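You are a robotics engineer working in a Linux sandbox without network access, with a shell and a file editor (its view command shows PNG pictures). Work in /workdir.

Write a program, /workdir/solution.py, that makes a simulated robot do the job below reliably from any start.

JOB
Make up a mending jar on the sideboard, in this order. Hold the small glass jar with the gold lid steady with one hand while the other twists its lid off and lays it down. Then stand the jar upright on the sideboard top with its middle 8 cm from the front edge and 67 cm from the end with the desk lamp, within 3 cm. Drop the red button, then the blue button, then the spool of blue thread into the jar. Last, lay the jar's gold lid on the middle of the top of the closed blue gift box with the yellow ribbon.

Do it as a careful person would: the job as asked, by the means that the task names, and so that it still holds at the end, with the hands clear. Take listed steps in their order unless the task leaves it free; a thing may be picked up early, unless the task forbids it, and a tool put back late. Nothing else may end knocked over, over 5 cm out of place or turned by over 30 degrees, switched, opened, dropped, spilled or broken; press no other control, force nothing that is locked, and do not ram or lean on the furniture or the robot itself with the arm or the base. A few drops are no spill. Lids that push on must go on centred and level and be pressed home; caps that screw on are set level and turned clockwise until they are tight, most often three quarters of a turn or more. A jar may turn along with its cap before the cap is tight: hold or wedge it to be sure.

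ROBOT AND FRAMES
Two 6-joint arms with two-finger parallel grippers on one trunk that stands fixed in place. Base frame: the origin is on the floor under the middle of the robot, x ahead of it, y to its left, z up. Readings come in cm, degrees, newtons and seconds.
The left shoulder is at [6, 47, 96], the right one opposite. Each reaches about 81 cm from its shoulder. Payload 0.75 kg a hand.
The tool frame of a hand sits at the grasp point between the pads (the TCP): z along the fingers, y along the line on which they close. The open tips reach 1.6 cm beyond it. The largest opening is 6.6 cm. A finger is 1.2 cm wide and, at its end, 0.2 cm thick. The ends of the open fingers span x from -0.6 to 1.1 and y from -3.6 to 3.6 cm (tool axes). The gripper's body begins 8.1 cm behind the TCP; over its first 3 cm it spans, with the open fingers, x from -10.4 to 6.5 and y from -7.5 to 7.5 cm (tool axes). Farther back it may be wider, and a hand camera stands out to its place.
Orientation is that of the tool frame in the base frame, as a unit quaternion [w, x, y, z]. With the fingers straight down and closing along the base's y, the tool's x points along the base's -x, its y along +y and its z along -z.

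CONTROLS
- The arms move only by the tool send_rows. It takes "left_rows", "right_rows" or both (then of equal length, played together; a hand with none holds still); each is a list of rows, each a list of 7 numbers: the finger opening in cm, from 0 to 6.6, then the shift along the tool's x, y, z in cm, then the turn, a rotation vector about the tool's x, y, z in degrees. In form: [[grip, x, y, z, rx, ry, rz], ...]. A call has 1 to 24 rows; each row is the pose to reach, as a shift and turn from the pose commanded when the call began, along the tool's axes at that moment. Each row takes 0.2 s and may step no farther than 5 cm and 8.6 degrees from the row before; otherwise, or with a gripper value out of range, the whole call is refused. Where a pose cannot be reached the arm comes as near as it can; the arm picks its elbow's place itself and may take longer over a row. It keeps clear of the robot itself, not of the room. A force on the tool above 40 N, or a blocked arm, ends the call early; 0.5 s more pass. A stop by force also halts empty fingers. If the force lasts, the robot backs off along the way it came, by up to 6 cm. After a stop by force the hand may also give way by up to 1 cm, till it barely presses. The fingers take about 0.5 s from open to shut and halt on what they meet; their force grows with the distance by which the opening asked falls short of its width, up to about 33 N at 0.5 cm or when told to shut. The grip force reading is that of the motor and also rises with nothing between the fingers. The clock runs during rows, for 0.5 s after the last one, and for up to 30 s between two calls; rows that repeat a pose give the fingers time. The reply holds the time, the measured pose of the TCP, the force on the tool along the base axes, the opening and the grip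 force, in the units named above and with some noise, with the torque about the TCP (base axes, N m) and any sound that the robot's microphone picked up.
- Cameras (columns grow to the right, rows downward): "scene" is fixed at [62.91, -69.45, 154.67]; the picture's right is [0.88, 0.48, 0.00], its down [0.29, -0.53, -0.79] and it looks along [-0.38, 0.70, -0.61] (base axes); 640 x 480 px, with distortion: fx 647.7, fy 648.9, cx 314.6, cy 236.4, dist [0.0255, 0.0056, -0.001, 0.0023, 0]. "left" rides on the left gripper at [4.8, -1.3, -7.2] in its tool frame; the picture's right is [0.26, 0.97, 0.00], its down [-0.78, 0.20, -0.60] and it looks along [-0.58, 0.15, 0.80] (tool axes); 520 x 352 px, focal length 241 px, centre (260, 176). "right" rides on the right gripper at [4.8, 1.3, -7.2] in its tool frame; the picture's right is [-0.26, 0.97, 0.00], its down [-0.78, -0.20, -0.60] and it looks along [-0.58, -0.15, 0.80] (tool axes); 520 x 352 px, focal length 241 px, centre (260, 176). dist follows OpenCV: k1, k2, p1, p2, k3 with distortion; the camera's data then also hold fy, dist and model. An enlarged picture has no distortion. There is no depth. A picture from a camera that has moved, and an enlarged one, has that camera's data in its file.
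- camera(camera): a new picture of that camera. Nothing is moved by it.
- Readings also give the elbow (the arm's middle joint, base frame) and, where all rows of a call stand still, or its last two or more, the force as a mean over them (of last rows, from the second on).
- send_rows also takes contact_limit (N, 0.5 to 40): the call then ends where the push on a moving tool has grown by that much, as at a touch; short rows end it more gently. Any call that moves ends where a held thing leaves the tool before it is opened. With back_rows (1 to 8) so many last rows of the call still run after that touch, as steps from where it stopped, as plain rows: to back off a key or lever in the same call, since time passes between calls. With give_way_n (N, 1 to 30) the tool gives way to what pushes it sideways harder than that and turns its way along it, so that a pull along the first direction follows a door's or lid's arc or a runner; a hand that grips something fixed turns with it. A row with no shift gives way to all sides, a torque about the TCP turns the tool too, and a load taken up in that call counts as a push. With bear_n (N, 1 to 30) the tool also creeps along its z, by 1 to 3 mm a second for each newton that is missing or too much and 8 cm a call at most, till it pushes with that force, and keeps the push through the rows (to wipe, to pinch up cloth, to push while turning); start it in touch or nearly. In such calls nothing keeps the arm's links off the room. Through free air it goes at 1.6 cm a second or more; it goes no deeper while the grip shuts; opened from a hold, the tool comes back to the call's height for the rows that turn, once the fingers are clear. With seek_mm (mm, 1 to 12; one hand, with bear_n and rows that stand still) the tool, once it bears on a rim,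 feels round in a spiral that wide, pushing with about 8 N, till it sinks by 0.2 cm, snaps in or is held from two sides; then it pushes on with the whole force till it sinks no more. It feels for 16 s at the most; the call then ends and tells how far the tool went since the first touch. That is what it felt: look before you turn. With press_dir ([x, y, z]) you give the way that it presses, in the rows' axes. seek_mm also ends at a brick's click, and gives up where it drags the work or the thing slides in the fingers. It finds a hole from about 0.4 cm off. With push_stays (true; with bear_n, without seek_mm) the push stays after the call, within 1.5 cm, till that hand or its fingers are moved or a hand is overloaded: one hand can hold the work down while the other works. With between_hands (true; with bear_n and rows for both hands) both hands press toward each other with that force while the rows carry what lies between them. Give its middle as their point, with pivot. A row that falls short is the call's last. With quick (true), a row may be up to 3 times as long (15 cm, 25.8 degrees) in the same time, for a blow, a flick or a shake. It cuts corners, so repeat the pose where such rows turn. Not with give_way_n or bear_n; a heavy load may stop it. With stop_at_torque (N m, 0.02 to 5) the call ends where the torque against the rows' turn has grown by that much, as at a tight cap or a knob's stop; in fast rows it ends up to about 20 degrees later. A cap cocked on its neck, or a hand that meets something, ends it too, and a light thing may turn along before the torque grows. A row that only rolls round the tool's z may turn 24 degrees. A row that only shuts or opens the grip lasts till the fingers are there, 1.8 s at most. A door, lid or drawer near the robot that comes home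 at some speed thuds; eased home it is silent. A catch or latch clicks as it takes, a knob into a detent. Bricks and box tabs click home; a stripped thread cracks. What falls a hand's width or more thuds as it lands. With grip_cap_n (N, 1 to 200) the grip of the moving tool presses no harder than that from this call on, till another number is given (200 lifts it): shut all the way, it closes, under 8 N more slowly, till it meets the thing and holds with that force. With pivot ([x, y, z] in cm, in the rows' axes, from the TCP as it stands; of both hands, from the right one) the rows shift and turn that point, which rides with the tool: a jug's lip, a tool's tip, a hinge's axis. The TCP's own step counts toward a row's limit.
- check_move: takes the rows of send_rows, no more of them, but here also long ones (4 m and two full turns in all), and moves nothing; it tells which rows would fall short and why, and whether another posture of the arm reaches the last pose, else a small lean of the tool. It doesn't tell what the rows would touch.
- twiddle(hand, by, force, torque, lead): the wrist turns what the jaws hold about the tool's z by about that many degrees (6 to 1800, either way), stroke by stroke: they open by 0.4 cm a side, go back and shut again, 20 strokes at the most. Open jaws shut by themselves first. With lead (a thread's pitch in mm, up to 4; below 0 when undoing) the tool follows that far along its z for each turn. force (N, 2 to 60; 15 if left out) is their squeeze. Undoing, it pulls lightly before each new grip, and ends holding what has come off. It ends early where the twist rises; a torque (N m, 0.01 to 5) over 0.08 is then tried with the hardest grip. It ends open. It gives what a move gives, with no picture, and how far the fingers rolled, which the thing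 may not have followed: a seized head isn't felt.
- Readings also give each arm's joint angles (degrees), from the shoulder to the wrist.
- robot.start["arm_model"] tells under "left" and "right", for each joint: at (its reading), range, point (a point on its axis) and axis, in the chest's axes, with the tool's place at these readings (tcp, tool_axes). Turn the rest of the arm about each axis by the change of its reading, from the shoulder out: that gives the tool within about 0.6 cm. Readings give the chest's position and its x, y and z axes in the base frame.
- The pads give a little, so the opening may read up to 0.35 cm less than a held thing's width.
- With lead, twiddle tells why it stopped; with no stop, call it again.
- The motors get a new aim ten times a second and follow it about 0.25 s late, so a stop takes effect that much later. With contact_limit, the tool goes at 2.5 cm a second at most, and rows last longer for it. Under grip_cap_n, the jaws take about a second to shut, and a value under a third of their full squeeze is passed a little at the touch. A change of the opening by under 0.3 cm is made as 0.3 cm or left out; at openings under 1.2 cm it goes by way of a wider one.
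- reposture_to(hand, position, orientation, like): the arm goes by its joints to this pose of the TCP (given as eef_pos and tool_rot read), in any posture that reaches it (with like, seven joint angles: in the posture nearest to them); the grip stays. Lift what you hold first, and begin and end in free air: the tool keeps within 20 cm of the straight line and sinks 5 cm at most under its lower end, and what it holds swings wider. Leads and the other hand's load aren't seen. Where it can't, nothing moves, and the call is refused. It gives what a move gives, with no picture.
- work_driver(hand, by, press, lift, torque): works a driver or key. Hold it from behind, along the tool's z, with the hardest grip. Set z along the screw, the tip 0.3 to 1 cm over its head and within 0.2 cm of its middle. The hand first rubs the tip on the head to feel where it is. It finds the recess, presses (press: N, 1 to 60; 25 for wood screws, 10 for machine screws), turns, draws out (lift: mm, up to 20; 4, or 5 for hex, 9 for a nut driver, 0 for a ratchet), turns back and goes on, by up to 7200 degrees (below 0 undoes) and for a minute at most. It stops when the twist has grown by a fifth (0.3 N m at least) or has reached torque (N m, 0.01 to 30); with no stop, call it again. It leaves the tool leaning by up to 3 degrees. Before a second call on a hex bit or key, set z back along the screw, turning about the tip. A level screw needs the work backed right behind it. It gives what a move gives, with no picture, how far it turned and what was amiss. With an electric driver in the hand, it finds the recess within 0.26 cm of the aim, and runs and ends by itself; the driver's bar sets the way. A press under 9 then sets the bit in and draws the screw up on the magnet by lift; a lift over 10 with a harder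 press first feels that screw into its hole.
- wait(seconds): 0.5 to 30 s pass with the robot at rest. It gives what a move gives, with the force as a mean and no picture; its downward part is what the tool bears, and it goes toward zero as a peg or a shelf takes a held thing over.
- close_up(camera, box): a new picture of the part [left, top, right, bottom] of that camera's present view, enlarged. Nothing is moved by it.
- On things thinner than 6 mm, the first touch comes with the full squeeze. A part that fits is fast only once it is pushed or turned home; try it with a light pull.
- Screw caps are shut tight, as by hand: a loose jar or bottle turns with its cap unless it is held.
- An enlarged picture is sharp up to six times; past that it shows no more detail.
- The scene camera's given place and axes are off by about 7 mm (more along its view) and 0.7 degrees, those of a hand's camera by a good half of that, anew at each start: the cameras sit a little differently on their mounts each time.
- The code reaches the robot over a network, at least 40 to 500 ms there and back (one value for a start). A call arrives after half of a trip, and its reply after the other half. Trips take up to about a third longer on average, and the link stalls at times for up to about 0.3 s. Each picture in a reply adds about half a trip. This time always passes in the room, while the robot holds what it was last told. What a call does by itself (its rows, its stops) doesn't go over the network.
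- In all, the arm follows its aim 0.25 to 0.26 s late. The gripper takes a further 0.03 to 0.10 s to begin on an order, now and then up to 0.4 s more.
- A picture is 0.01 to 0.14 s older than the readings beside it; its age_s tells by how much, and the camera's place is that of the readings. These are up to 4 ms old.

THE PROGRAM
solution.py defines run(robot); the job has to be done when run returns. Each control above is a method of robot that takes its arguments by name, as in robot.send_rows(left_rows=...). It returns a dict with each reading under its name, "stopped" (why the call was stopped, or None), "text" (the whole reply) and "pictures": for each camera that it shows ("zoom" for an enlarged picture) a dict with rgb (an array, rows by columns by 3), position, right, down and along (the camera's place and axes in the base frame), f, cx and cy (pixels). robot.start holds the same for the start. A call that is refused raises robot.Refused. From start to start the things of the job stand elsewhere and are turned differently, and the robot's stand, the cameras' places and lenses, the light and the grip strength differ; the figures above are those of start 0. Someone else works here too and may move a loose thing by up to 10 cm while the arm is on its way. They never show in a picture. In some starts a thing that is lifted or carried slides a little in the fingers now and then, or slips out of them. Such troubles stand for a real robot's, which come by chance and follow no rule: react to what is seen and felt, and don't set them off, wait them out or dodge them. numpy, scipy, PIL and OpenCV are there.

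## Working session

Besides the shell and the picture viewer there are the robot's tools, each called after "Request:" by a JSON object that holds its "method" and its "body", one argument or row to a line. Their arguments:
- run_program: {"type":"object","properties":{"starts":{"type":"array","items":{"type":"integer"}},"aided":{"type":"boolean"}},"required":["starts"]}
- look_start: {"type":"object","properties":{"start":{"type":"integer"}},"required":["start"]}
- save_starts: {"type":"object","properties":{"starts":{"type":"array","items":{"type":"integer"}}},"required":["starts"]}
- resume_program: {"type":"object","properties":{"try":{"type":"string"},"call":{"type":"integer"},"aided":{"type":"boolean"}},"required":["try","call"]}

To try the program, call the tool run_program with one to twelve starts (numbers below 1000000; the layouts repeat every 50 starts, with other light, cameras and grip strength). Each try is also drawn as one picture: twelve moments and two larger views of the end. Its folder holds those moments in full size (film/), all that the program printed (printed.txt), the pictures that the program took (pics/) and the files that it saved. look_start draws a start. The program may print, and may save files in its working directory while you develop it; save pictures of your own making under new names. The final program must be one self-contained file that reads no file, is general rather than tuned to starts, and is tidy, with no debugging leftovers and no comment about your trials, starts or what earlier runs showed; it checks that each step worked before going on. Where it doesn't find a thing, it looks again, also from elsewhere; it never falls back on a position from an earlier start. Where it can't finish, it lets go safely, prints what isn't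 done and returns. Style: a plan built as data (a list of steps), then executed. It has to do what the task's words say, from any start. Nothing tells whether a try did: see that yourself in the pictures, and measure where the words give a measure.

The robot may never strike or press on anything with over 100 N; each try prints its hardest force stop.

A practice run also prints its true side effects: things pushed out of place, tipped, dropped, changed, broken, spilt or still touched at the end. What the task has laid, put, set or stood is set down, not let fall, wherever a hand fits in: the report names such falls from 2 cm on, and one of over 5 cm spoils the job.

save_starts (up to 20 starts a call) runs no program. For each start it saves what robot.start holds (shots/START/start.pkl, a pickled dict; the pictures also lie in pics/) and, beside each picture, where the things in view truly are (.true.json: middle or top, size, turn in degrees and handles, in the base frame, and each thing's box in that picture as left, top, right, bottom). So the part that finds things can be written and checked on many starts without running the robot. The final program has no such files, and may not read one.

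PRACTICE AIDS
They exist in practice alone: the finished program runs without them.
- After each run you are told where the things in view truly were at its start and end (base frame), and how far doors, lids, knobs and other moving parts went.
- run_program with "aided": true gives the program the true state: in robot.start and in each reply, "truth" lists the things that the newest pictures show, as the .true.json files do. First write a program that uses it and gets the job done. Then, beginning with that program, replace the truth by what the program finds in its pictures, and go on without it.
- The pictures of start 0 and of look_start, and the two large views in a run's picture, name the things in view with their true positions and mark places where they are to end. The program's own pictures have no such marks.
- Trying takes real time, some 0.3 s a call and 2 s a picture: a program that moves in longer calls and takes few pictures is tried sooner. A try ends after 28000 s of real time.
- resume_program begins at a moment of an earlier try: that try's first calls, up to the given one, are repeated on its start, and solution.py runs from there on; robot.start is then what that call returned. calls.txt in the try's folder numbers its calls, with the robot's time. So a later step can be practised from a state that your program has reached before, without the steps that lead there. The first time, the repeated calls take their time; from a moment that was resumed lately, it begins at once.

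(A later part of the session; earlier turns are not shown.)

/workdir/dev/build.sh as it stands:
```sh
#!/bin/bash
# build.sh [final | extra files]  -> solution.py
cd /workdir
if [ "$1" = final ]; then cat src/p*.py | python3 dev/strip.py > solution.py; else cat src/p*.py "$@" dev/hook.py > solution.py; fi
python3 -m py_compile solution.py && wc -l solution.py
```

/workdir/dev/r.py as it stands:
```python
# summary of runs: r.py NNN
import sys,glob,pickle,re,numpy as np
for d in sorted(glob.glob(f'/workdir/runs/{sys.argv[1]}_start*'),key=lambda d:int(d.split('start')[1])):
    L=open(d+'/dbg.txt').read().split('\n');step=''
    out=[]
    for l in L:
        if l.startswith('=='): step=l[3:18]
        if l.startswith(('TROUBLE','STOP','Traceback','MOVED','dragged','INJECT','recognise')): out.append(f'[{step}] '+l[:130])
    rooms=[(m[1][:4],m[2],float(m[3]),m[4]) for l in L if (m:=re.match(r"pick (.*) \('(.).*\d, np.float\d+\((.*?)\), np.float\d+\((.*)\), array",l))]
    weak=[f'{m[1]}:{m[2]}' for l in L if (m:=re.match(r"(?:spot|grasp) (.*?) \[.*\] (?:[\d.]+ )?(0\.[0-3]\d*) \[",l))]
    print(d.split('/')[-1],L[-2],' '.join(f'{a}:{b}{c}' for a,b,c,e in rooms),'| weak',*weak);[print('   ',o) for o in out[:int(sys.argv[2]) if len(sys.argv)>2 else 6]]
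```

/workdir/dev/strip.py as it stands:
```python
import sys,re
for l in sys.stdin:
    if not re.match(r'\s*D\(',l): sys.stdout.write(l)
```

Request:
{"method": "run_program", "body": {
  "starts": [38,88,238,264,463,288],
  "aided": true
}}

```text
start 38: the program ran to its end; ended at 659 s after 320 calls; force stops 0; side effects: none; picture: runs/054_start38/film.png
truly, at the start (base frame, cm): small honey jar middle [45.0, 18.0, 95.5], turned -90.0 degrees; coat button middle [55.9, 11.6, 80.2], turned 38.0 degrees; jar small top [45.0, 18.0, 92.7], turned -90.0 degrees; coat button middle [34.0, -4.4, 80.2], turned 164.0 degrees; thread spool middle [30.0, 0.6, 82.1], turned 165.0 degrees; small honey jar lid middle [45.0, 18.0, 98.2], turned -90.0 degrees; gift box lid middle [45.0, 18.0, 89.7], turned -90.0 degrees; one pound fifty till key middle [41.0, -47.0, 93.4], slid to -0.0 (shut 0.0, open 0.4); clear till key middle [41.0, -52.6, 93.4], slid to -0.0 (shut 0.0, open 0.4); fifty pence till key middle [41.0, -41.4, 93.4], slid to -0.0 (shut 0.0, open 0.4); cash till key middle [41.0, -58.2, 93.4], slid to -0.0 (shut 0.0, open 0.4); twenty pence till key middle [41.0, -35.8, 93.4], slid to -0.0 (shut 0.0, open 0.4); shop till middle [48.0, -47.0, 90.2], turned -90.0 degrees; till drawer middle [42.6, -47.0, 83.2], slid to 0.0 (shut 0.0, open 15.0); gift box middle [45.0, 18.0, 84.8], turned -90.0 degrees; coin middle [34.0, -23.0, 80.1], turned -90.0 degrees
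truly, at the end (base frame, cm): small honey jar middle [37.2, 3.8, 83.2], turned -94.0 degrees; sideboard top top [49.8, 1.0, 80.0], turned -90.0 degrees; coat button middle [37.2, 3.8, 80.6], turned 180.0 degrees; jar small top [37.2, 3.8, 80.4], turned -94.0 degrees; coat button middle [37.8, 4.4, 81.1], turned 153.0 degrees; thread spool middle [37.6, 4.2, 83.5], turned 154.0 degrees; small honey jar lid middle [45.2, 17.7, 92.9], turned 92.0 degrees; gift box lid middle [45.1, 17.9, 89.7], turned -90.0 degrees; twenty pence till key middle [41.0, -35.8, 93.4], slid to -0.0 (shut 0.0, open 0.4); fifty pence till key middle [41.0, -41.4, 93.4], slid to -0.0 (shut 0.0, open 0.4); one pound fifty till key middle [41.0, -47.0, 93.4], slid to -0.0 (shut 0.0, open 0.4); clear till key middle [41.0, -52.6, 93.4], slid to -0.0 (shut 0.0, open 0.4); coin middle [34.0, -23.0, 80.1], turned -90.0 degrees; coin middle [36.0, -19.0, 80.1], turned -90.0 degrees; coin middle [34.0, -15.0, 80.1], turned -90.0 degrees; till drawer middle [42.6, -47.0, 83.2], slid to 0.0 (shut 0.0, open 15.0)
truly, parts that move: one pound fifty till key slides from 0 (shut) to 4 (open) mm: -0 at the start, -0 to -0 on the way, -0 at the end; clear till key slides from 0 (shut) to 4 (open) mm: -0 at the start, -0 to -0 on the way, -0 at the end; fifty pence till key slides from 0 (shut) to 4 (open) mm: -0 at the start, -0 to -0 on the way, -0 at the end; cash till key slides from 0 (shut) to 4 (open) mm: -0 at the start, -0 to -0 on the way, -0 at the end; twenty pence till key slides from 0 (shut) to 4 (open) mm: -0 at the start, -0 to -0 on the way, -0 at the end; till drawer slides from 0 (shut) to 150 (open) mm: 0 at the start, 0 to 0 on the way, 0 at the end; desk lamp switch slides from 0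 (shut) to 2 (open) mm: -0 at the start, -0 to -0 on the way, -0 at the end; cash box key turns from 0 (shut) to 90 (open) degrees: 0 at the start, 0 to 0 on the way, 0 at the end

start 88: the program ran to its end; ended at 506 s after 326 calls; force stops 0; side effects: none; picture: runs/054_start88/film.png
truly, at the start (base frame, cm): small honey jar middle [45.0, 18.0, 95.5], turned -90.0 degrees; sideboard top top [49.8, 1.0, 80.0], turned -90.0 degrees; coat button middle [55.9, 11.6, 80.2], turned 38.0 degrees; jar small top [45.0, 18.0, 92.7], turned -90.0 degrees; coat button middle [34.0, -4.4, 80.2], turned 164.0 degrees; thread spool middle [30.0, 0.6, 82.1], turned 165.0 degrees; small honey jar lid middle [45.0, 18.0, 98.2], turned -90.0 degrees; gift box lid middle [45.0, 18.0, 89.7], turned -90.0 degrees; one pound fifty till key middle [41.0, -47.0, 93.4], slid to -0.0 (shut 0.0, open 0.4); clear till key middle [41.0, -52.6, 93.4], slid to -0.0 (shut 0.0, open 0.4); fifty pence till key middle [41.0, -41.4, 93.4], slid to -0.0 (shut 0.0, open 0.4); cash till key middle [41.0, -58.2, 93.4], slid to -0.0 (shut 0.0, open 0.4); twenty pence till key middle [41.0, -35.8, 93.4], slid to -0.0 (shut 0.0, open 0.4); shop till middle [48.0, -47.0, 90.2], turned -90.0 degrees; till drawer middle [42.6, -47.0, 83.2], slid to 0.0 (shut 0.0, open 15.0); gift box middle [45.0, 18.0, 84.8], turned -90.0 degrees
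truly, at the end (base frame, cm): small honey jar middle [36.9, 4.0, 83.2], turned -50.0 degrees; sideboard top top [49.8, 1.0, 80.0], turned -90.0 degrees; coat button middle [37.0, 3.9, 80.6], turned 7.0 degrees; jar small top [36.9, 4.0, 80.4], turned -50.0 degrees; coat button middle [37.0, 5.0, 81.1], turned 170.0 degrees; thread spool middle [37.1, 4.4, 83.5], turned 170.0 degrees; small honey jar lid middle [45.1, 17.8, 92.9], turned 119.0 degrees; gift box lid middle [45.1, 17.9, 89.7], turned -90.0 degrees; twenty pence till key middle [41.0, -35.8, 93.4], slid to -0.0 (shut 0.0, open 0.4); fifty pence till key middle [41.0, -41.4, 93.4], slid to -0.0 (shut 0.0, open 0.4); one pound fifty till key middle [41.0, -47.0, 93.4], slid to -0.0 (shut 0.0, open 0.4); clear till key middle [41.0, -52.6, 93.4], slid to -0.0 (shut 0.0, open 0.4); coin middle [34.0, -23.0, 80.1], turned -90.0 degrees; coin middle [36.0, -19.0, 80.1], turned -90.0 degrees; coin middle [34.0, -15.0, 80.1], turned -90.0 degrees; till drawer middle [42.6, -47.0, 83.2], slid to 0.0 (shut 0.0, open 15.0)
truly, parts that move: one pound fifty till key slides from 0 (shut) to 4 (open) mm: -0 at the start, -0 to -0 on the way, -0 at the end; clear till key slides from 0 (shut) to 4 (open) mm: -0 at the start, -0 to -0 on the way, -0 at the end; fifty pence till key slides from 0 (shut) to 4 (open) mm: -0 at the start, -0 to -0 on the way, -0 at the end; cash till key slides from 0 (shut) to 4 (open) mm: -0 at the start, -0 to -0 on the way, -0 at the end; twenty pence till key slides from 0 (shut) to 4 (open) mm: -0 at the start, -0 to -0 on the way, -0 at the end; till drawer slides from 0 (shut) to 150 (open) mm: 0 at the start, 0 to 0 on the way, 0 at the end; desk lamp switch slides from 0 (shut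) to 2 (open) mm: -0 at the start, -0 to -0 on the way, -0 at the end; cash box key turns from 0 (shut) to 90 (open) degrees: 0 at the start, 0 to 0 on the way, 0 at the end

start 238: the program ran to its end; ended at 534 s after 341 calls; force stops 0; side effects: none; picture: runs/054_start238/film.png
truly, at the start (base frame, cm): small honey jar middle [45.0, 18.0, 95.5], turned -90.0 degrees; coat button middle [55.9, 11.6, 80.2], turned 38.0 degrees; jar small top [45.0, 18.0, 92.7], turned -90.0 degrees; coat button middle [34.0, -4.4, 80.2], turned 164.0 degrees; thread spool middle [30.0, 0.6, 82.1], turned 165.0 degrees; small honey jar lid middle [45.0, 18.0, 98.2], turned -90.0 degrees; gift box lid middle [45.0, 18.0, 89.7], turned -90.0 degrees; one pound fifty till key middle [41.0, -47.0, 93.4], slid to -0.0 (shut 0.0, open 0.4); clear till key middle [41.0, -52.6, 93.4], slid to -0.0 (shut 0.0, open 0.4); fifty pence till key middle [41.0, -41.4, 93.4], slid to -0.0 (shut 0.0, open 0.4); cash till key middle [41.0, -58.2, 93.4], slid to -0.0 (shut 0.0, open 0.4); twenty pence till key middle [41.0, -35.8, 93.4], slid to -0.0 (shut 0.0, open 0.4); shop till middle [48.0, -47.0, 90.2], turned -90.0 degrees; till drawer middle [42.6, -47.0, 83.2], slid to 0.0 (shut 0.0, open 15.0); gift box middle [45.0, 18.0, 84.8], turned -90.0 degrees; coin middle [34.0, -23.0, 80.1], turned -90.0 degrees
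truly, at the end (base frame, cm): small honey jar middle [37.1, 3.7, 83.2], turned -51.0 degrees; sideboard top top [49.8, 1.0, 80.0], turned -90.0 degrees; coat button middle [37.2, 3.5, 80.6], turned 64.0 degrees; jar small top [37.1, 3.7, 80.4], turned -51.0 degrees; coat button middle [37.2, 3.8, 81.1], turned 175.0 degrees; thread spool middle [37.2, 3.6, 83.5], turned 160.0 degrees; small honey jar lid middle [45.1, 17.6, 92.9], turned 121.0 degrees; gift box lid middle [45.0, 17.9, 89.7], turned -90.0 degrees; twenty pence till key middle [41.0, -35.8, 93.4], slid to -0.0 (shut 0.0, open 0.4); fifty pence till key middle [41.0, -41.4, 93.4], slid to -0.0 (shut 0.0, open 0.4); one pound fifty till key middle [41.0, -47.0, 93.4], slid to -0.0 (shut 0.0, open 0.4); clear till key middle [41.0, -52.6, 93.4], slid to -0.0 (shut 0.0, open 0.4); coin middle [34.0, -23.0, 80.1], turned -90.0 degrees; coin middle [36.0, -19.0, 80.1], turned -90.0 degrees; coin middle [34.0, -15.0, 80.1], turned -90.0 degrees; till drawer middle [42.6, -47.0, 83.2], slid to 0.0 (shut 0.0, open 15.0)
truly, parts that move: one pound fifty till key slides from 0 (shut) to 4 (open) mm: -0 at the start, -0 to -0 on the way, -0 at the end; clear till key slides from 0 (shut) to 4 (open) mm: -0 at the start, -0 to -0 on the way, -0 at the end; fifty pence till key slides from 0 (shut) to 4 (open) mm: -0 at the start, -0 to -0 on the way, -0 at the end; cash till key slides from 0 (shut) to 4 (open) mm: -0 at the start, -0 to -0 on the way, -0 at the end; twenty pence till key slides from 0 (shut) to 4 (open) mm: -0 at the start, -0 to -0 on the way, -0 at the end; till drawer slides from 0 (shut) to 150 (open) mm: 0 at the start, 0 to 0 on the way, 0 at the end; desk lamp switch slides from 0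 (shut) to 2 (open) mm: -0 at the start, -0 to -0 on the way, -0 at the end; cash box key turns from 0 (shut) to 90 (open) degrees: 0 at the start, 0 to 0 on the way, 0 at the end
drop the red button into the jar: the fingers have missed the red button

start 264: the program ran to its end; ended at 660 s after 395 calls; force stops 0; side effects: none; picture: runs/054_start264/film.png
truly, at the start (base frame, cm): small honey jar middle [45.0, 13.0, 95.5], turned -90.0 degrees; sideboard top top [49.8, -4.0, 80.0], turned -90.0 degrees; coat button middle [55.0, 8.8, 80.2], turned -142.0 degrees; jar small top [45.0, 13.0, 92.7], turned -90.0 degrees; coat button middle [31.7, -14.2, 80.2], turned 97.0 degrees; thread spool middle [36.0, -8.1, 82.1], turned 66.0 degrees; small honey jar lid middle [45.0, 13.0, 98.2], turned -90.0 degrees; gift box lid middle [45.0, 13.0, 89.7], turned -90.0 degrees; fifty pence till key middle [41.0, -46.4, 93.4], slid to -0.0 (shut 0.0, open 0.4); one pound fifty till key middle [41.0, -52.0, 93.4], slid to -0.0 (shut 0.0, open 0.4); twenty pence till key middle [41.0, -40.8, 93.4], slid to -0.0 (shut 0.0, open 0.4); clear till key middle [41.0, -57.6, 93.4], slid to -0.0 (shut 0.0, open 0.4); cash till key middle [41.0, -63.2, 93.4], slid to -0.0 (shut 0.0, open 0.4); shop till middle [48.0, -52.0, 90.2], turned -90.0 degrees; till drawer middle [42.6, -52.0, 83.2], slid to 0.0 (shut 0.0, open 15.0); gift box middle [45.0, 13.0, 84.8], turned -90.0 degrees
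truly, at the end (base frame, cm): small honey jar middle [37.2, -0.6, 83.2], turned -49.0 degrees; sideboard top top [49.8, -4.0, 80.0], turned -90.0 degrees; coat button middle [37.2, -0.6, 80.6], turned -132.0 degrees; jar small top [37.2, -0.6, 80.4], turned -49.0 degrees; coat button middle [37.7, 0.3, 81.1], turned 101.0 degrees; thread spool middle [37.3, -0.4, 83.5], turned 66.0 degrees; small honey jar lid middle [45.0, 12.7, 92.9], turned 115.0 degrees; gift box lid middle [45.0, 13.0, 89.7], turned -90.0 degrees; twenty pence till key middle [41.0, -40.8, 93.4], slid to -0.0 (shut 0.0, open 0.4); fifty pence till key middle [41.0, -46.4, 93.4], slid to -0.0 (shut 0.0, open 0.4); one pound fifty till key middle [41.0, -52.0, 93.4], slid to -0.0 (shut 0.0, open 0.4); coin middle [34.0, -28.0, 80.1], turned -90.0 degrees; coin middle [36.0, -24.0, 80.1], turned -90.0 degrees; coin middle [34.0, -20.0, 80.1], turned -90.0 degrees; coin middle [36.0, -16.0, 80.1], turned -90.0 degrees
truly, parts that move: fifty pence till key slides from 0 (shut) to 4 (open) mm: -0 at the start, -0 to -0 on the way, -0 at the end; one pound fifty till key slides from 0 (shut) to 4 (open) mm: -0 at the start, -0 to -0 on the way, -0 at the end; twenty pence till key slides from 0 (shut) to 4 (open) mm: -0 at the start, -0 to -0 on the way, -0 at the end; clear till key slides from 0 (shut) to 4 (open) mm: -0 at the start, -0 to -0 on the way, -0 at the end; cash till key slides from 0 (shut) to 4 (open) mm: -0 at the start, -0 to -0 on the way, -0 at the end; till drawer slides from 0 (shut) to 150 (open) mm: 0 at the start, 0 to 0 on the way, 0 at the end; desk lamp switch slides from 0 (shut) to 2 (open) mm: -0 at the start, -0 to -0 on the way, -0 at the end; cash box key turns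 from 0 (shut) to 90 (open) degrees: 0 at the start, 0 to 0 on the way, 0 at the end
drop the blue button into the jar: the blue button has been moved

start 463: the program ran to its end; ended at 542 s after 275 calls; force stops 0; side effects: none; picture: runs/054_start463/film.png
truly, at the start (base frame, cm): small honey jar middle [40.0, 8.0, 95.5], turned -90.0 degrees; sideboard top top [44.8, -9.0, 80.0], turned -90.0 degrees; coat button middle [51.2, 3.9, 80.2], turned -180.0 degrees; jar small top [40.0, 8.0, 92.7], turned -90.0 degrees; coat button middle [36.1, -13.2, 80.2], turned 41.0 degrees; thread spool middle [26.0, -13.6, 82.1], turned 66.0 degrees; small honey jar lid middle [40.0, 8.0, 98.2], turned -90.0 degrees; gift box lid middle [40.0, 8.0, 89.7], turned -90.0 degrees; twenty pence till key middle [36.0, -45.8, 93.4], slid to -0.0 (shut 0.0, open 0.4); fifty pence till key middle [36.0, -51.4, 93.4], slid to -0.0 (shut 0.0, open 0.4); one pound fifty till key middle [36.0, -57.0, 93.4], slid to -0.0 (shut 0.0, open 0.4); clear till key middle [36.0, -62.6, 93.4], slid to -0.0 (shut 0.0, open 0.4); cash till key middle [36.0, -68.2, 93.4], slid to -0.0 (shut 0.0, open 0.4); shop till middle [43.0, -57.0, 90.2], turned -90.0 degrees; till drawer middle [37.6, -57.0, 83.2], slid to 0.0 (shut 0.0, open 15.0); gift box middle [40.0, 8.0, 84.8], turned -90.0 degrees
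truly, at the end (base frame, cm): small honey jar middle [32.0, -6.2, 83.2], turned -116.0 degrees; sideboard top top [44.8, -9.0, 80.0], turned -90.0 degrees; coat button middle [31.8, -6.2, 80.6], turned 165.0 degrees; jar small top [32.0, -6.2, 80.4], turned -116.0 degrees; coat button middle [31.8, -6.1, 81.1], turned 38.0 degrees; thread spool middle [31.9, -6.1, 83.5], turned 59.0 degrees; small honey jar lid middle [40.2, 8.2, 92.9], turned 70.0 degrees; gift box lid middle [40.1, 8.0, 89.7], turned -90.0 degrees; twenty pence till key middle [36.0, -45.8, 93.4], slid to -0.0 (shut 0.0, open 0.4); fifty pence till key middle [36.0, -51.4, 93.4], slid to -0.0 (shut 0.0, open 0.4); coin middle [29.0, -33.0, 80.1], turned -90.0 degrees; coin middle [29.0, -25.0, 80.1], turned -90.0 degrees; coin middle [31.0, -29.0, 80.1], turned -90.0 degrees; coin middle [31.0, -21.0, 80.1], turned -90.0 degrees; desk lamp middle [44.7, 49.6, 102.8], turned -93.0 degrees; cash box key middle [43.9, -18.1, 83.6], turned to 0.0 degrees (shut 0.0, open 90.0)
truly, parts that move: twenty pence till key slides from 0 (shut) to 4 (open) mm: -0 at the start, -0 to -0 on the way, -0 at the end; fifty pence till key slides from 0 (shut) to 4 (open) mm: -0 at the start, -0 to -0 on the way, -0 at the end; one pound fifty till key slides from 0 (shut) to 4 (open) mm: -0 at the start, -0 to -0 on the way, -0 at the end; clear till key slides from 0 (shut) to 4 (open) mm: -0 at the start, -0 to -0 on the way, -0 at the end; cash till key slides from 0 (shut) to 4 (open) mm: -0 at the start, -0 to -0 on the way, -0 at the end; till drawer slides from 0 (shut) to 150 (open) mm: 0 at the start, 0 to 0 on the way, 0 at the end; cash box key turns from 0 (shut) to 90 (open) degrees: 0 at the start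, 0 to 0 on the way, 0 at the end; desk lamp switch slides from 0 (shut) to 2 (open) mm: -0 at the start, -0 to -0 on the way, -0 at the end

start 288: the program ran to its end; ended at 498 s after 324 calls; force stops 0; side effects: none; picture: runs/054_start288/film.png
truly, at the start (base frame, cm): small honey jar middle [45.0, 18.0, 95.5], turned -90.0 degrees; sideboard top top [49.8, 1.0, 80.0], turned -90.0 degrees; coat button middle [55.9, 11.6, 80.2], turned 38.0 degrees; jar small top [45.0, 18.0, 92.7], turned -90.0 degrees; coat button middle [34.0, -4.4, 80.2], turned 164.0 degrees; thread spool middle [30.0, 0.6, 82.1], turned 165.0 degrees; small honey jar lid middle [45.0, 18.0, 98.2], turned -90.0 degrees; gift box lid middle [45.0, 18.0, 89.7], turned -90.0 degrees; one pound fifty till key middle [41.0, -47.0, 93.4], slid to -0.0 (shut 0.0, open 0.4); clear till key middle [41.0, -52.6, 93.4], slid to -0.0 (shut 0.0, open 0.4); fifty pence till key middle [41.0, -41.4, 93.4], slid to -0.0 (shut 0.0, open 0.4); cash till key middle [41.0, -58.2, 93.4], slid to -0.0 (shut 0.0, open 0.4); twenty pence till key middle [41.0, -35.8, 93.4], slid to -0.0 (shut 0.0, open 0.4); shop till middle [48.0, -47.0, 90.2], turned -90.0 degrees; till drawer middle [42.6, -47.0, 83.2], slid to 0.0 (shut 0.0, open 15.0); gift box middle [45.0, 18.0, 84.8], turned -90.0 degrees
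truly, at the end (base frame, cm): small honey jar middle [37.2, 3.8, 83.2], turned -60.0 degrees; sideboard top top [49.8, 1.0, 80.0], turned -90.0 degrees; coat button middle [37.3, 3.7, 80.6], turned 59.0 degrees; jar small top [37.2, 3.8, 80.4], turned -60.0 degrees; coat button middle [37.9, 4.2, 81.1], turned 175.0 degrees; thread spool middle [37.4, 3.8, 83.5], turned 176.0 degrees; small honey jar lid middle [45.1, 17.6, 92.9], turned 111.0 degrees; gift box lid middle [45.1, 17.9, 89.7], turned -90.0 degrees; twenty pence till key middle [41.0, -35.8, 93.4], slid to -0.0 (shut 0.0, open 0.4); fifty pence till key middle [41.0, -41.4, 93.4], slid to -0.0 (shut 0.0, open 0.4); one pound fifty till key middle [41.0, -47.0, 93.4], slid to -0.0 (shut 0.0, open 0.4); clear till key middle [41.0, -52.6, 93.4], slid to -0.0 (shut 0.0, open 0.4); coin middle [34.0, -23.0, 80.1], turned -90.0 degrees; cash till key middle [41.0, -58.2, 93.4], slid to -0.0 (shut 0.0, open 0.4); coin middle [36.0, -19.0, 80.1], turned -90.0 degrees; coin middle [34.0, -15.0, 80.1], turned -90.0 degrees
truly, parts that move: one pound fifty till key slides from 0 (shut) to 4 (open) mm: -0 at the start, -0 to -0 on the way, -0 at the end; clear till key slides from 0 (shut) to 4 (open) mm: -0 at the start, -0 to -0 on the way, -0 at the end; fifty pence till key slides from 0 (shut) to 4 (open) mm: -0 at the start, -0 to -0 on the way, -0 at the end; cash till key slides from 0 (shut) to 4 (open) mm: -0 at the start, -0 to -0 on the way, -0 at the end; twenty pence till key slides from 0 (shut) to 4 (open) mm: -0 at the start, -0 to -0 on the way, -0 at the end; till drawer slides from 0 (shut) to 150 (open) mm: 0 at the start, 0 to 0 on the way, 0 at the end; cash box lid turns from 0 (shut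) to 105 (open) degrees: -0 at the start, -0 to -0 on the way, -0 at the end; cash box key turns from 0 (shut) to 90 (open) degrees: 0 at the start, 0 to 0 on the way, 0 at the end
```

```bash
cd /workdir && python3 dev/r.py 054; for s in 38 88 238 288; do grep -E "^(drag|touch plan|TROUBLE|pick red|width)" runs/054_start$s/dbg.txt | cut -c1-170; echo; done
```

```text
054_start38 cpu 167 calls 320 clos:l1.6 jar:r1.4 red :l1.5 blue:r1.8 spoo:r2.6 lid:r1.6 lid:l1.8 | weak jar:0.38
054_start88 cpu 88 calls 326 clos:l1.8 jar:r1.4 red :l1.0 blue:l1.7 spoo:r2.7 lid:r1.6 lid:l2.0 | weak
054_start238 cpu 95 calls 341 clos:l1.8 jar:r1.2 red :l1.6 red :l1.6 blue:l1.6 spoo:r2.6 lid:r1.6 lid:l1.7 | weak
    [drop the red bu] TROUBLE the fingers have missed the red button 184
054_start264 cpu 132 calls 395 clos:l1.8 jar:r1.3 red :l0.9 blue:r4.7 blue:r2.4 spoo:r3.1 lid:r1.6 lid:l1.7 | weak
    [drop the blue b] TROUBLE the blue button has been moved 257
054_start288 cpu 93 calls 324 clos:l1.8 jar:r1.2 red :l1.7 blue:l1.6 spoo:r2.8 lid:r1.6 lid:l2.7 | weak
054_start463 cpu 97 calls 275 clos:l1.6 jar:r1.4 red :l0.7 blue:r1.7 spoo:r2.8 lid:r1.9 | weak
width 5.55 [-0.05  0.04 -0.09]
width 5.51 [-0.12 -0.08 -0.04]
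touch plan ('left', array([-0.25, -0.64, -0.73]), np.float64(1.3970215322647228), np.float64(1.096400540570141)) -inf
drag 0.7 [ 1.98 10.84  0.  ]
pick red button ('left', array([57.22, 20.48, 81.33]), np.float64(40.0), 4.4, np.float64(1.5), np.float64(1.45), array([0.22, 0.6 , 0.77]))
width 2.64 [ 0.06  0.1  -0.1 ]
width 2.64 [-0.12  0.3  -0.03]
width 2.64 [ 0.16  0.18 -0.03]
width 5.05 [-0.03 -0.09 -0.03]
width 5.02 [ 0.01 -0.07  0.11]

width 5.41 [ 0.18 -0.03 -0.04]
width 5.52 [ 0.12 -0.02 -0.07]
touch plan ('left', array([-0.25, -0.64, -0.73]), np.float64(1.3378673524830642), np.float64(1.0840739536055224)) -inf
drag 1 [2.05 9.   0.  ]
pick red button ('left', array([58.27, 20.9 , 81.6 ]), np.float64(4.0), 4.4, np.float64(1.0), np.float64(0.69), array([-0.06, -0.03,  1.  ]))
width 2.65 [-0.04  0.14 -0.1 ]
width 2.65 [-0.12  0.09 -0.08]
width 2.65 [-0.07  0.04 -0.03]
width 5.06 [-0.13 -0.02 -0.23]
width 5.06 [ 0.    0.02 -0.03]

width 5.39 [-0.07  0.07 -0.08]
width 5.51 [-0.11 -0.02 -0.12]
touch plan ('left', array([-0.25, -0.65, -0.71]), np.float64(1.326329741501472), np.float64(1.096163410717959)) -inf
drag 1 [ 2.11 10.01  0.  ]
pick red button ('left', array([57.34, 21.41, 81.71]), np.float64(40.0), 4.4, np.float64(1.6), np.float64(1.23), array([0.22, 0.6 , 0.77]))
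width 0.0 [ 0.27 -0.19  0.5 ]
TROUBLE the fingers have missed the red button 184
pick red button ('left', array([57.35, 21.65, 81.71]), np.float64(40.0), 4.4, np.float64(1.6), np.float64(1.22), array([0.22, 0.6 , 0.77]))
width 2.64 [ 0.05 -0.05 -0.06]
width 2.64 [ 0.11 -0.32 -0.09]
width 2.64 [ 0.03  0.14 -0.02]
width 5.05 [ 0.04 -0.08 -0.05]
width 5.02 [ 0.06 -0.07  0.23]

width 5.4 [ 0.06 -0.06  0.09]
width 5.5 [ 0.11 -0.02 -0.08]
touch plan ('left', array([-0.24, -0.62, -0.75]), np.float64(1.360159354628546), np.float64(1.0858696950175313)) -inf
drag 1 [1.85 8.92 0.  ]
pick red button ('left', array([57.43, 21.34, 81.71]), np.float64(40.0), 4.4, np.float64(1.7), np.float64(1.26), array([0.12, 0.32, 0.94]))
width 2.65 [ 0.11 -0.12 -0.01]
width 2.65 [ 0.03  0.14 -0.04]
width 2.65 [0.01 0.05 0.02]
width 5.05 [ 0.07 -0.14 -0.08]
width 5.05 [ 0.14 -0.22 -0.1 ]
```

```bash
cd /workdir && dev/build.sh final && sed -n 1,455p solution.py
```

```text
2024 solution.py
"""Make up a mending jar on the sideboard.

The robot first surveys the sideboard and, from the same pictures, works out how far its joint
readings and cameras are off. It then executes PLAN step by step. Every grasp is aimed with the
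hand's own camera, and every step is checked before the next one begins.

Lengths are in cm and angles in degrees. A pose is a 4 x 4 matrix in the base frame.
"""
from contextlib import suppress
from dataclasses import dataclass, replace
from functools import cached_property
from itertools import chain, islice, product, takewhile

import cv2
import numpy as np
from scipy.optimize import least_squares
from scipy.spatial.transform import Rotation

# Sizes of the furniture and of the things of the job.
TOP_Z, TOP_DEPTH = 80.0, 42.0
BUTTON_R, BUTTON_H = 1.36, 0.5
SPOOL_R, SPOOL_H = 1.37, 4.3
LID_R, LID_H = 2.57, 1.6
JAR_R, JAR_H, CLOSED_JAR_H = 2.8, 6.4, 6.7
COLLAR_R, COLLAR_Z = 2.55, 4.6  # the gold ring round the jar's neck
GIFT_HALF, GIFT_H, BOW_H = 6.95, 9.9, 12.3
CASH_H = 8.2
PLATE_Z = 83.5  # the top of the plate that the robot stands on

# The gripper, in tool axes: where its fingers end, and the middle and half width of their ends.
OPEN = 6.6
TIP_Z, TIP_X, TIP_HALF = 1.55, 0.3, 0.52

UP = np.array([0.0, 0.0, 1.0])


class Trouble(Exception):
    """A step has not worked."""


class Bump(Trouble):
    """A hand has met something on its way."""


# ---------------------------------------------------------------- geometry

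def turn(vector):
    """The rotation matrix of a rotation vector."""
    return cv2.Rodrigues(np.radians(np.asarray(vector, float)))[0]


def turn_of(matrix):
    """The rotation vector of a rotation matrix."""
    return Rotation.from_matrix(matrix[:3, :3]).as_rotvec(degrees=True)


def about_y(angle):
    return turn([0, angle, 0])


def about_z(angle):
    return turn([0, 0, angle])


def pose_of(position=(0, 0, 0), axes=np.eye(3)):
    pose = np.eye(4)
    pose[:3, :3], pose[:3, 3] = axes, position
    return pose


def inverse(pose):
    return pose_of(-pose[:3, :3].T @ pose[:3, 3], pose[:3, :3].T)


def carry(pose, points):
    """Points given in a pose's frame, in the outer frame."""
    return np.asarray(points, float) @ pose[:3, :3].T + pose[:3, 3]


def shifted(pose, shift):
    return pose_of(pose[:3, 3] + shift, pose[:3, :3])


def backed(pose, distance):
    """A tool pose drawn back along its fingers."""
    return shifted(pose, -distance * pose[:3, 2])


def gap(one, other):
    """The distance and the angle between two poses."""
    cosine = (np.trace(one[:3, :3].T @ other[:3, :3]) - 1) / 2
    return norm(one[:3, 3] - other[:3, 3]), np.degrees(np.arccos(np.clip(cosine, -1, 1)))


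def pointing(heading, lean, roll=0):
    """Tool axes with the fingers leaning from straight down toward a heading."""
    return about_z(heading) @ about_y(180 - lean) @ about_z(roll)


def norm(vectors):
    return np.linalg.norm(vectors, axis=-1)


def ramp(values, middle, width):
    """A soft step from 0 to 1."""
    return np.clip((values - middle) / width + 0.5, 0, 1)


def ring(radius, z, count=36):
    angles = np.arange(count) * 2 * np.pi / count
    return np.c_[radius * np.cos(angles), radius * np.sin(angles), np.full(count, float(z))]


def disc(radius, low, high, bevel=0.06):
    """The corners of a cylinder with bevelled edges."""
    return np.concatenate([ring(radius - bevel, low), ring(radius, low + bevel),
                           ring(radius, high - bevel), ring(radius - bevel, high)])


def block(low, high, bevel=0.0):
    """The corners of a box with bevelled edges."""
    corners = np.array([[(low, high)[i >> k & 1][k] for k in range(3)] for i in range(8)], float)
    inward = bevel * np.sign(corners.mean(0) - corners)
    return np.concatenate([corners + inward * (1 - axis) for axis in np.eye(3)])


def grid(xs, ys, z):
    x, y = np.meshgrid(xs, ys, indexing="ij")
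    return np.stack([x, y, np.full_like(x, z, dtype=float)], -1)


def nudge(six):
    """The pose of a small shift and turn."""
    return pose_of(six[:3], turn(six[3:]))


def moved(pose, six, frame=None):
    """A pose shifted and turned in place along the base axes, or else within a frame."""
    if frame is not None:
        return frame @ nudge(six) @ inverse(frame) @ pose
    return pose_of(pose[:3, 3] + six[:3], turn(six[3:]) @ pose[:3, :3])


def spun(pose, angle):
    """A pose turned about its own z."""
    return pose @ pose_of(axes=about_z(angle))


def adjust(unknowns, misfits, tolerance):
    """Change arrays in place so that the misfits are least; those far over `tolerance` count little.

    `unknowns` pairs each array with how far its values are likely to be from zero.
    """
    spreads = np.concatenate([np.broadcast_to(spread, len(array)) for array, spread in unknowns])
    values = np.concatenate([array for array, _ in unknowns])
    ends = np.cumsum([len(array) for array, _ in unknowns])[:-1]
    free = spreads > 0

    def weighed(x):
        values[free] = (x - 10) * spreads[free]
        for (array, _), part in zip(unknowns, np.split(values, ends)):
            array[:] = part
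        off = misfits() / tolerance
        return np.r_[tolerance * np.sign(off) * np.sqrt(np.log1p(off**2)), x - 10]

    weighed(least_squares(weighed, values[free] / spreads[free] + 10, ftol=1e-3, max_nfev=15).x)

# ---------------------------------------------------------------- the arms


def finger(opening, side, margin=0.0):
    """The corners of one finger, in tool axes."""
    sections = [(1.53 + margin, -0.14, 0.81, -0.02, 0.29), (-2.5, -1.53, 1.69, 0.36, 1.88),
                (-4.8, -2.4, 2.3, 0.55, 2.75), (-7.6, -2.0, 2.0, 0.55, 2.6)]
    return np.array([(x, side * (opening / 2 + y), z) for z, left, right, inner, outer in sections
                     for x in (left - margin, right + margin) for y in (inner - margin, outer + margin)])


class Arm:
    """One arm: its kinematics, the errors of its readings, and its motions.

    Poses given to and by an arm are true ones, that is, corrected for `offsets`.
    """

    JOINTS = [0, 1, 3, 4, 5, 6]
    STICTION = np.array([0.1, 0.95, 0.35, 0.08, 0.17, 0.08])  # how far each joint trails its aim
    GIRTH = 5.8  # how far the motors stand out from the links' middles

    def __init__(self, robot, side, on_slip):
        self.robot, self.side = robot, side
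        self.on_slip = on_slip  # is told which thing has left the fingers, and where
        self.other = None  # the other arm
        model = robot.start["arm_model"][side]
        chest = np.array(robot.start["chest position"])
        points = np.array(model["point"]) + chest
        tool = pose_of(model["tcp"] + chest, np.array(model["tool_axes"]).T)
        self.shoulder, elbow, wrist = points[1], points[3], points[5]
        self.links = norm(np.diff([self.shoulder, elbow, wrist, tool[:3, 3]], axis=0))
        self.sign = np.sign(model["axis"][0][2])
        self.limits = np.array(model["range"])[self.JOINTS].T
        self.limits[0, 4] = 8  # a straight wrist cannot be steered, so it always bends one way
        self.crook = np.degrees(np.arcsin(6.0 / self.links[0]))  # the upper arm is cranked
        self.tool_to_camera = inverse(tool) @ camera_pose(robot.start["pictures"][side])
        self.offsets = np.zeros(6)  # true joint angles less their readings
        self.mount = np.zeros(6)  # shift and turn of the camera from its stated place
        self.errors = [(self.offsets, (1.2, 0.6, 0.6, 3, 3, 3)),
                       (self.mount, (0.35, 0.35, 0.6, 0.35, 0.35, 0.35))]  # and their usual sizes
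        self.gains = np.ones(3)  # for the camera's red, green and blue
        self.grip = OPEN
        self.holds, self.held_at = None, np.eye(4)  # the name of a held thing, its pose in tool axes
        self.held_width = 0.0
        self.overhead = []  # solids that hang as high as the links
        self.bumps = []  # poses at which the hand has met something unforeseen
        self.read(robot.start)
        self.aim, self.trail = self.joints.copy(), np.zeros(6)

    def forward(self, joints):
        waist, shoulder, elbow, roll, bend, twist = joints
        base = about_z(self.sign * waist)
        forearm = base @ about_y(shoulder + elbow)
        axes = forearm @ about_z(self.sign * roll) @ about_y(bend) @ about_z(self.sign * twist)
        along = np.array([(base @ about_y(shoulder + self.crook))[:, 2], forearm[:, 2], axes[:, 2]])
        return pose_of(self.shoulder + self.links @ along, axes)

    def stretch(self, poses):
        """How far the wrist is from the shoulder at these tool poses."""
        return norm(poses[..., :3, 3] - self.links[2] * poses[..., :3, 2] - self.shoulder)

    def solve(self, pose):
        """The joint angles for a pose, or None if it is too far or too near."""
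        upper, fore, hand = self.links
        wrist = pose[:3, 3] - hand * pose[:3, 2] - self.shoulder
        span = norm(wrist)
        if not 12 < span < upper + fore:
            return None
        waist = np.degrees(np.arctan2(wrist[1], wrist[0]))
        slope = np.degrees(np.arccos(wrist[2] / span))
        first = slope - np.degrees(np.arccos((upper**2 + span**2 - fore**2) / (2 * upper * span)))
        second = slope + np.degrees(np.arccos((fore**2 + span**2 - upper**2) / (2 * fore * span)))
        rest = (about_z(waist) @ about_y(second)).T @ pose[:3, :3]
        bend = np.degrees(np.arccos(np.clip(rest[2, 2], -1, 1)))
        roll = np.degrees(np.arctan2(rest[1, 2], rest[0, 2]))
        twist = np.degrees(np.arctan2(rest[2, 1], -rest[2, 0]))
        return np.array([self.sign * waist, first - self.crook, second - first + self.crook,
                         self.sign * roll, bend, self.sign * twist])

    def posture(self, pose, spare=(4, 3, 4, 8, 8, 8)):
        """The joint angles for a pose, or None unless each is within its limits with that to spare."""
        joints = self.solve(pose)
        if joints is None or np.any((joints < self.limits[0] + spare) | (joints > self.limits[1] - spare)):
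            return None
        return joints

    def strain(self, pose, near=None):
        """How awkward a pose is for the arm, and how far for its wrist from the joint angles `near`."""
        stretch = self.stretch(pose)
        joints = self.posture(pose) if stretch < 58.8 else None
        if joints is None or (headroom := self.headroom(joints)) < 0:
            return np.inf
        roll, bend, twist = np.abs(joints[3:])
        swing = 0 if near is None else np.abs(joints - near)[3:].sum()
        return (0.1 * max(stretch - 54, 0) + 0.002 * (roll + twist + swing) + 0.02 * max(30 - bend, 0)
                + 0.3 * max(1.5 - headroom, 0) + 0.2 * max(15 - self.from_bumps(pose), 0))

    def headroom(self, joints):
        """How much room the elbow, forearm and wrist have at these joint angles."""
        waist, shoulder, elbow = joints[:3]
        slopes = np.radians([shoulder, shoulder + self.crook, shoulder + elbow])
        knee, upper, fore = np.c_[np.sin(slopes), np.zeros(3), np.cos(slopes)]
        points = [self.links[0] * knee, *(self.links[0] * upper + np.arange(0, 35, 3)[:, None] * fore)]
        points = carry(pose_of(self.shoulder, about_z(self.sign * waist)), points)
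        return min((solid.distance(points).min() for solid in self.overhead), default=np.inf) - self.GIRTH

    def from_bumps(self, pose):
        """How far a pose is, by shift and turn, from where the hand has met something."""
        return min((np.dot(gap(pose, bump), (1, 0.2)) for bump in self.bumps), default=np.inf)

    def covers(self, place):
        """Whether a place on the top is near enough to work at."""
        return norm(place - self.shoulder) < 72

    def drawn_in(self, pose, stretch=56.0):
        """A pose brought toward the shoulder, at its height, till it is in easy reach."""
        while self.stretch(pose) > stretch:
            pose = shifted(pose, 0.01 * (self.shoulder - pose[:3, 3]) * [1, 1, 0])
        return pose

    def heading_to(self, point):
        return np.degrees(np.arctan2(*(point - self.shoulder)[1::-1]))

    def read(self, reply):
        side = self.side
        axes = Rotation.from_quat(reply[side + "_tool_rot"], scalar_first=True).as_matrix()
        coarse = np.array(reply[side + "_joint angles"])[self.JOINTS]
        fine = self.solve(pose_of(reply[side + "_eef_pos"], axes))
        self.joints = fine if fine is not None and np.abs(fine - coarse).max() < 0.6 else coarse
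        self.width = reply[side + "_width"]

    @property
    def true_joints(self):
        return self.joints + self.offsets

    @property
    def pose(self):
        return self.forward(self.true_joints)

    @property
    def camera(self):
        """The pose of the hand's camera, in tool axes."""
        return self.tool_to_camera @ nudge(self.mount)

    def follow(self, path):
        """Go through these true joint angles, one a row, leading each joint by what it trails."""
        at = self.true_joints
        sag = self.aim - at - self.trail * self.STICTION
        aims = [self.aim]
        for joints in path:
            self.trail = np.clip(self.trail + (joints - at) / 0.05, -1, 1)
            last, aim, at = aims[-1], joints + sag + self.trail * self.STICTION, joints
            distance, angle = gap(self.forward(last), self.forward(aim))
            elbow_pace = max(0.1 * (last[2] - 28), 1.5)  # haste in a stretched arm reads as a force
            parts = int(max(distance / 4.5, angle / 8.0, abs(aim - last)[2] / elbow_pace)) + 1
            aims += [last + (aim - last) * k / parts for k in range(1, parts + 1)]
        try:
            for first in range(1, len(aims), 24):
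                self.send(aims[first:first + 24])
        except Bump:
            self.back_off(aims)
            raise

    def back_off(self, aims):
        """Note where the hand has met something, and go a little way back along these aims."""
        self.bumps.append(self.pose)
        reached = np.argmin(norm(np.array(aims) - self.joints))
        with suppress(Bump, self.robot.Refused):
            self.send(aims[max(reached - 3, 0):reached + 1][::-1])

    def send(self, aims):
        """Send a row for each of these aims of the joints; a stop on the way is a Trouble."""
        origin = inverse(self.forward(self.aim))
        steps = [origin @ self.forward(aim) for aim in aims]
        rows = [[float(v) for v in (self.grip, *step[:3, 3], *turn_of(step))] for step in steps]
        reply = self.robot.send_rows(**{self.side + "_rows": rows})
        self.read(reply)
        self.other.read(reply)
        self.aim = aims[-1]
        behind, _ = gap(self.forward(self.aim), self.forward(self.joints))
        short = "out of reach" in reply["text"] or behind > 5
        if short or "commanded pose is now" in reply["text"]:
            self.aim, self.trail = self.joints.copy(), np.zeros(6)
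        self.check_load()
        self.other.check_load()
        if reply["stopped"]:
            raise Bump(f"the {self.side} hand was stopped on its way")
        if short:
            raise Trouble(f"the {self.side} hand has fallen short")

    def check_load(self):
        """Tell from the fingers' opening whether the held thing has slid or slipped out."""
        if not self.holds or abs(self.width - self.held_width) < 0.35:
            return
        name = self.holds
        self.read(self.robot.wait(seconds=1.0))
        if self.width > self.held_width / 2:
            self.held_width = self.width
            raise Trouble(f"the {name} has slid in the fingers")
        self.holds = None
        self.on_slip(name, (self.pose @ self.held_at)[:3, 3])
        raise Trouble(f"the {name} has slipped out of the fingers")

    def reachable(self, poses):
        """The joint angles for these poses, up to the first one that the arm does not reach."""
        return list(takewhile(lambda joints: joints is not None, (self.posture(pose, 1) for pose in poses)))

    def line(self, start, target, step):
        """The joint angles along a straight way from joint angles `start` to a pose, or None."""
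        origin = self.forward(start)
        distance, angle = gap(origin, target)
        swing = turn_of(inverse(origin) @ target)
        count = int(max(distance / step, angle / (2.5 * step))) + 1
        path = [start]
        for share in np.arange(1, count + 1) / count:
            position = origin[:3, 3] + share * (target - origin)[:3, 3]
            joints = self.posture(pose_of(position, origin[:3, :3] @ turn(share * swing)), 1)
            if joints is None or np.abs(joints - path[-1]).max() > 30:
                return None
            path.append(joints)
        return path[1:]

    def arc(self, start, end, step=3.0):
        """The joint angles along an even turn of all joints, eased in and out."""
        samples = [self.forward(start + share * (end - start)) for share in np.linspace(0, 1, 9)]
        distance, angle = np.sum([gap(*pair) for pair in zip(samples, samples[1:])], axis=0)
        count = int(1.35 * max(distance / step, angle / (2.2 * step))) + 2
        shares = np.arange(1, count + 1) / count
        shares = 0.4 * shares + 0.6 * (1 - np.cos(np.pi * shares)) / 2
        return [start + share * (end - start) for share in shares]

    def move(self, target, step=1.5):
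        """Go straight to a pose, `step` cm a row."""
        path = self.line(self.true_joints, target, step)
        if path is None:
            raise Trouble(f"the {self.side} hand cannot reach where it has to go")
        self.follow(path)

    def settle(self, target, step=1.5, within=0.12):
        """Go straight to a pose and take out what friction and sag leave."""
        for attempt in range(6):
            distance, angle = gap(self.pose, target)
            if distance < within and angle < 1:
                break
            keep_axes = attempt > 0 and angle < 1
            self.move(pose_of(target[:3, 3], self.pose[:3, :3]) if keep_axes else target, step)

    def touch_down(self, target):
        """Lower the hand onto a pose, on till it feels what lies under it, and ease the push."""
        self.settle(shifted(target, 0.5 * UP), 0.7)
        for depth in (0.35, 0.75, 1.15):
            below = shifted(target, -depth * UP)
            self.move(below, 0.3)
            if self.pose[2, 3] > below[2, 3] + 0.25:
                self.send([self.aim + 0.7 * (self.true_joints - self.solve(below))])
                return

    def roll(self, angle, rise):
        """Turn the hand about its fingers, drawing it back by `rise` meanwhile."""
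        start, shares = self.pose, np.linspace(0, 1, int(abs(angle) / 7) + 2)[1:]
        self.follow(self.reachable(spun(backed(start, share * rise), share * angle) for share in shares))

    def wipe(self, shift, press=2.1):
        """Press on what the hand touches and shift it, unless the hand is stopped or slides off it."""
        start, lead, trail = self.pose, self.aim - self.joints, self.trail

        def along(way):
            shares = np.linspace(0, 1, int(norm(way) / 0.5) + 2)[1:]
            return self.reachable(shifted(start, share * way) for share in shares)

        with suppress(Trouble):
            self.follow(along(-press * UP))  # from here on the push counts as sag, and so is kept
            path = along(shift)
            while path and self.pose[2, 3] > start[2, 3] - 0.4:
                self.follow(path[:6])
                path = path[6:]
        eased, self.trail = self.joints + lead, trail
        self.send([(self.aim + eased) / 2, eased])

        """Open or shut the fingers where the hand is; returns the opening that they reach."""
        self.grip = float(np.clip(opening, 0, OPEN))
        self.send([self.aim] * 2)
        return self.width

    def rest(self):
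        reply = self.robot.wait(seconds=0.5)
        self.read(reply)
```

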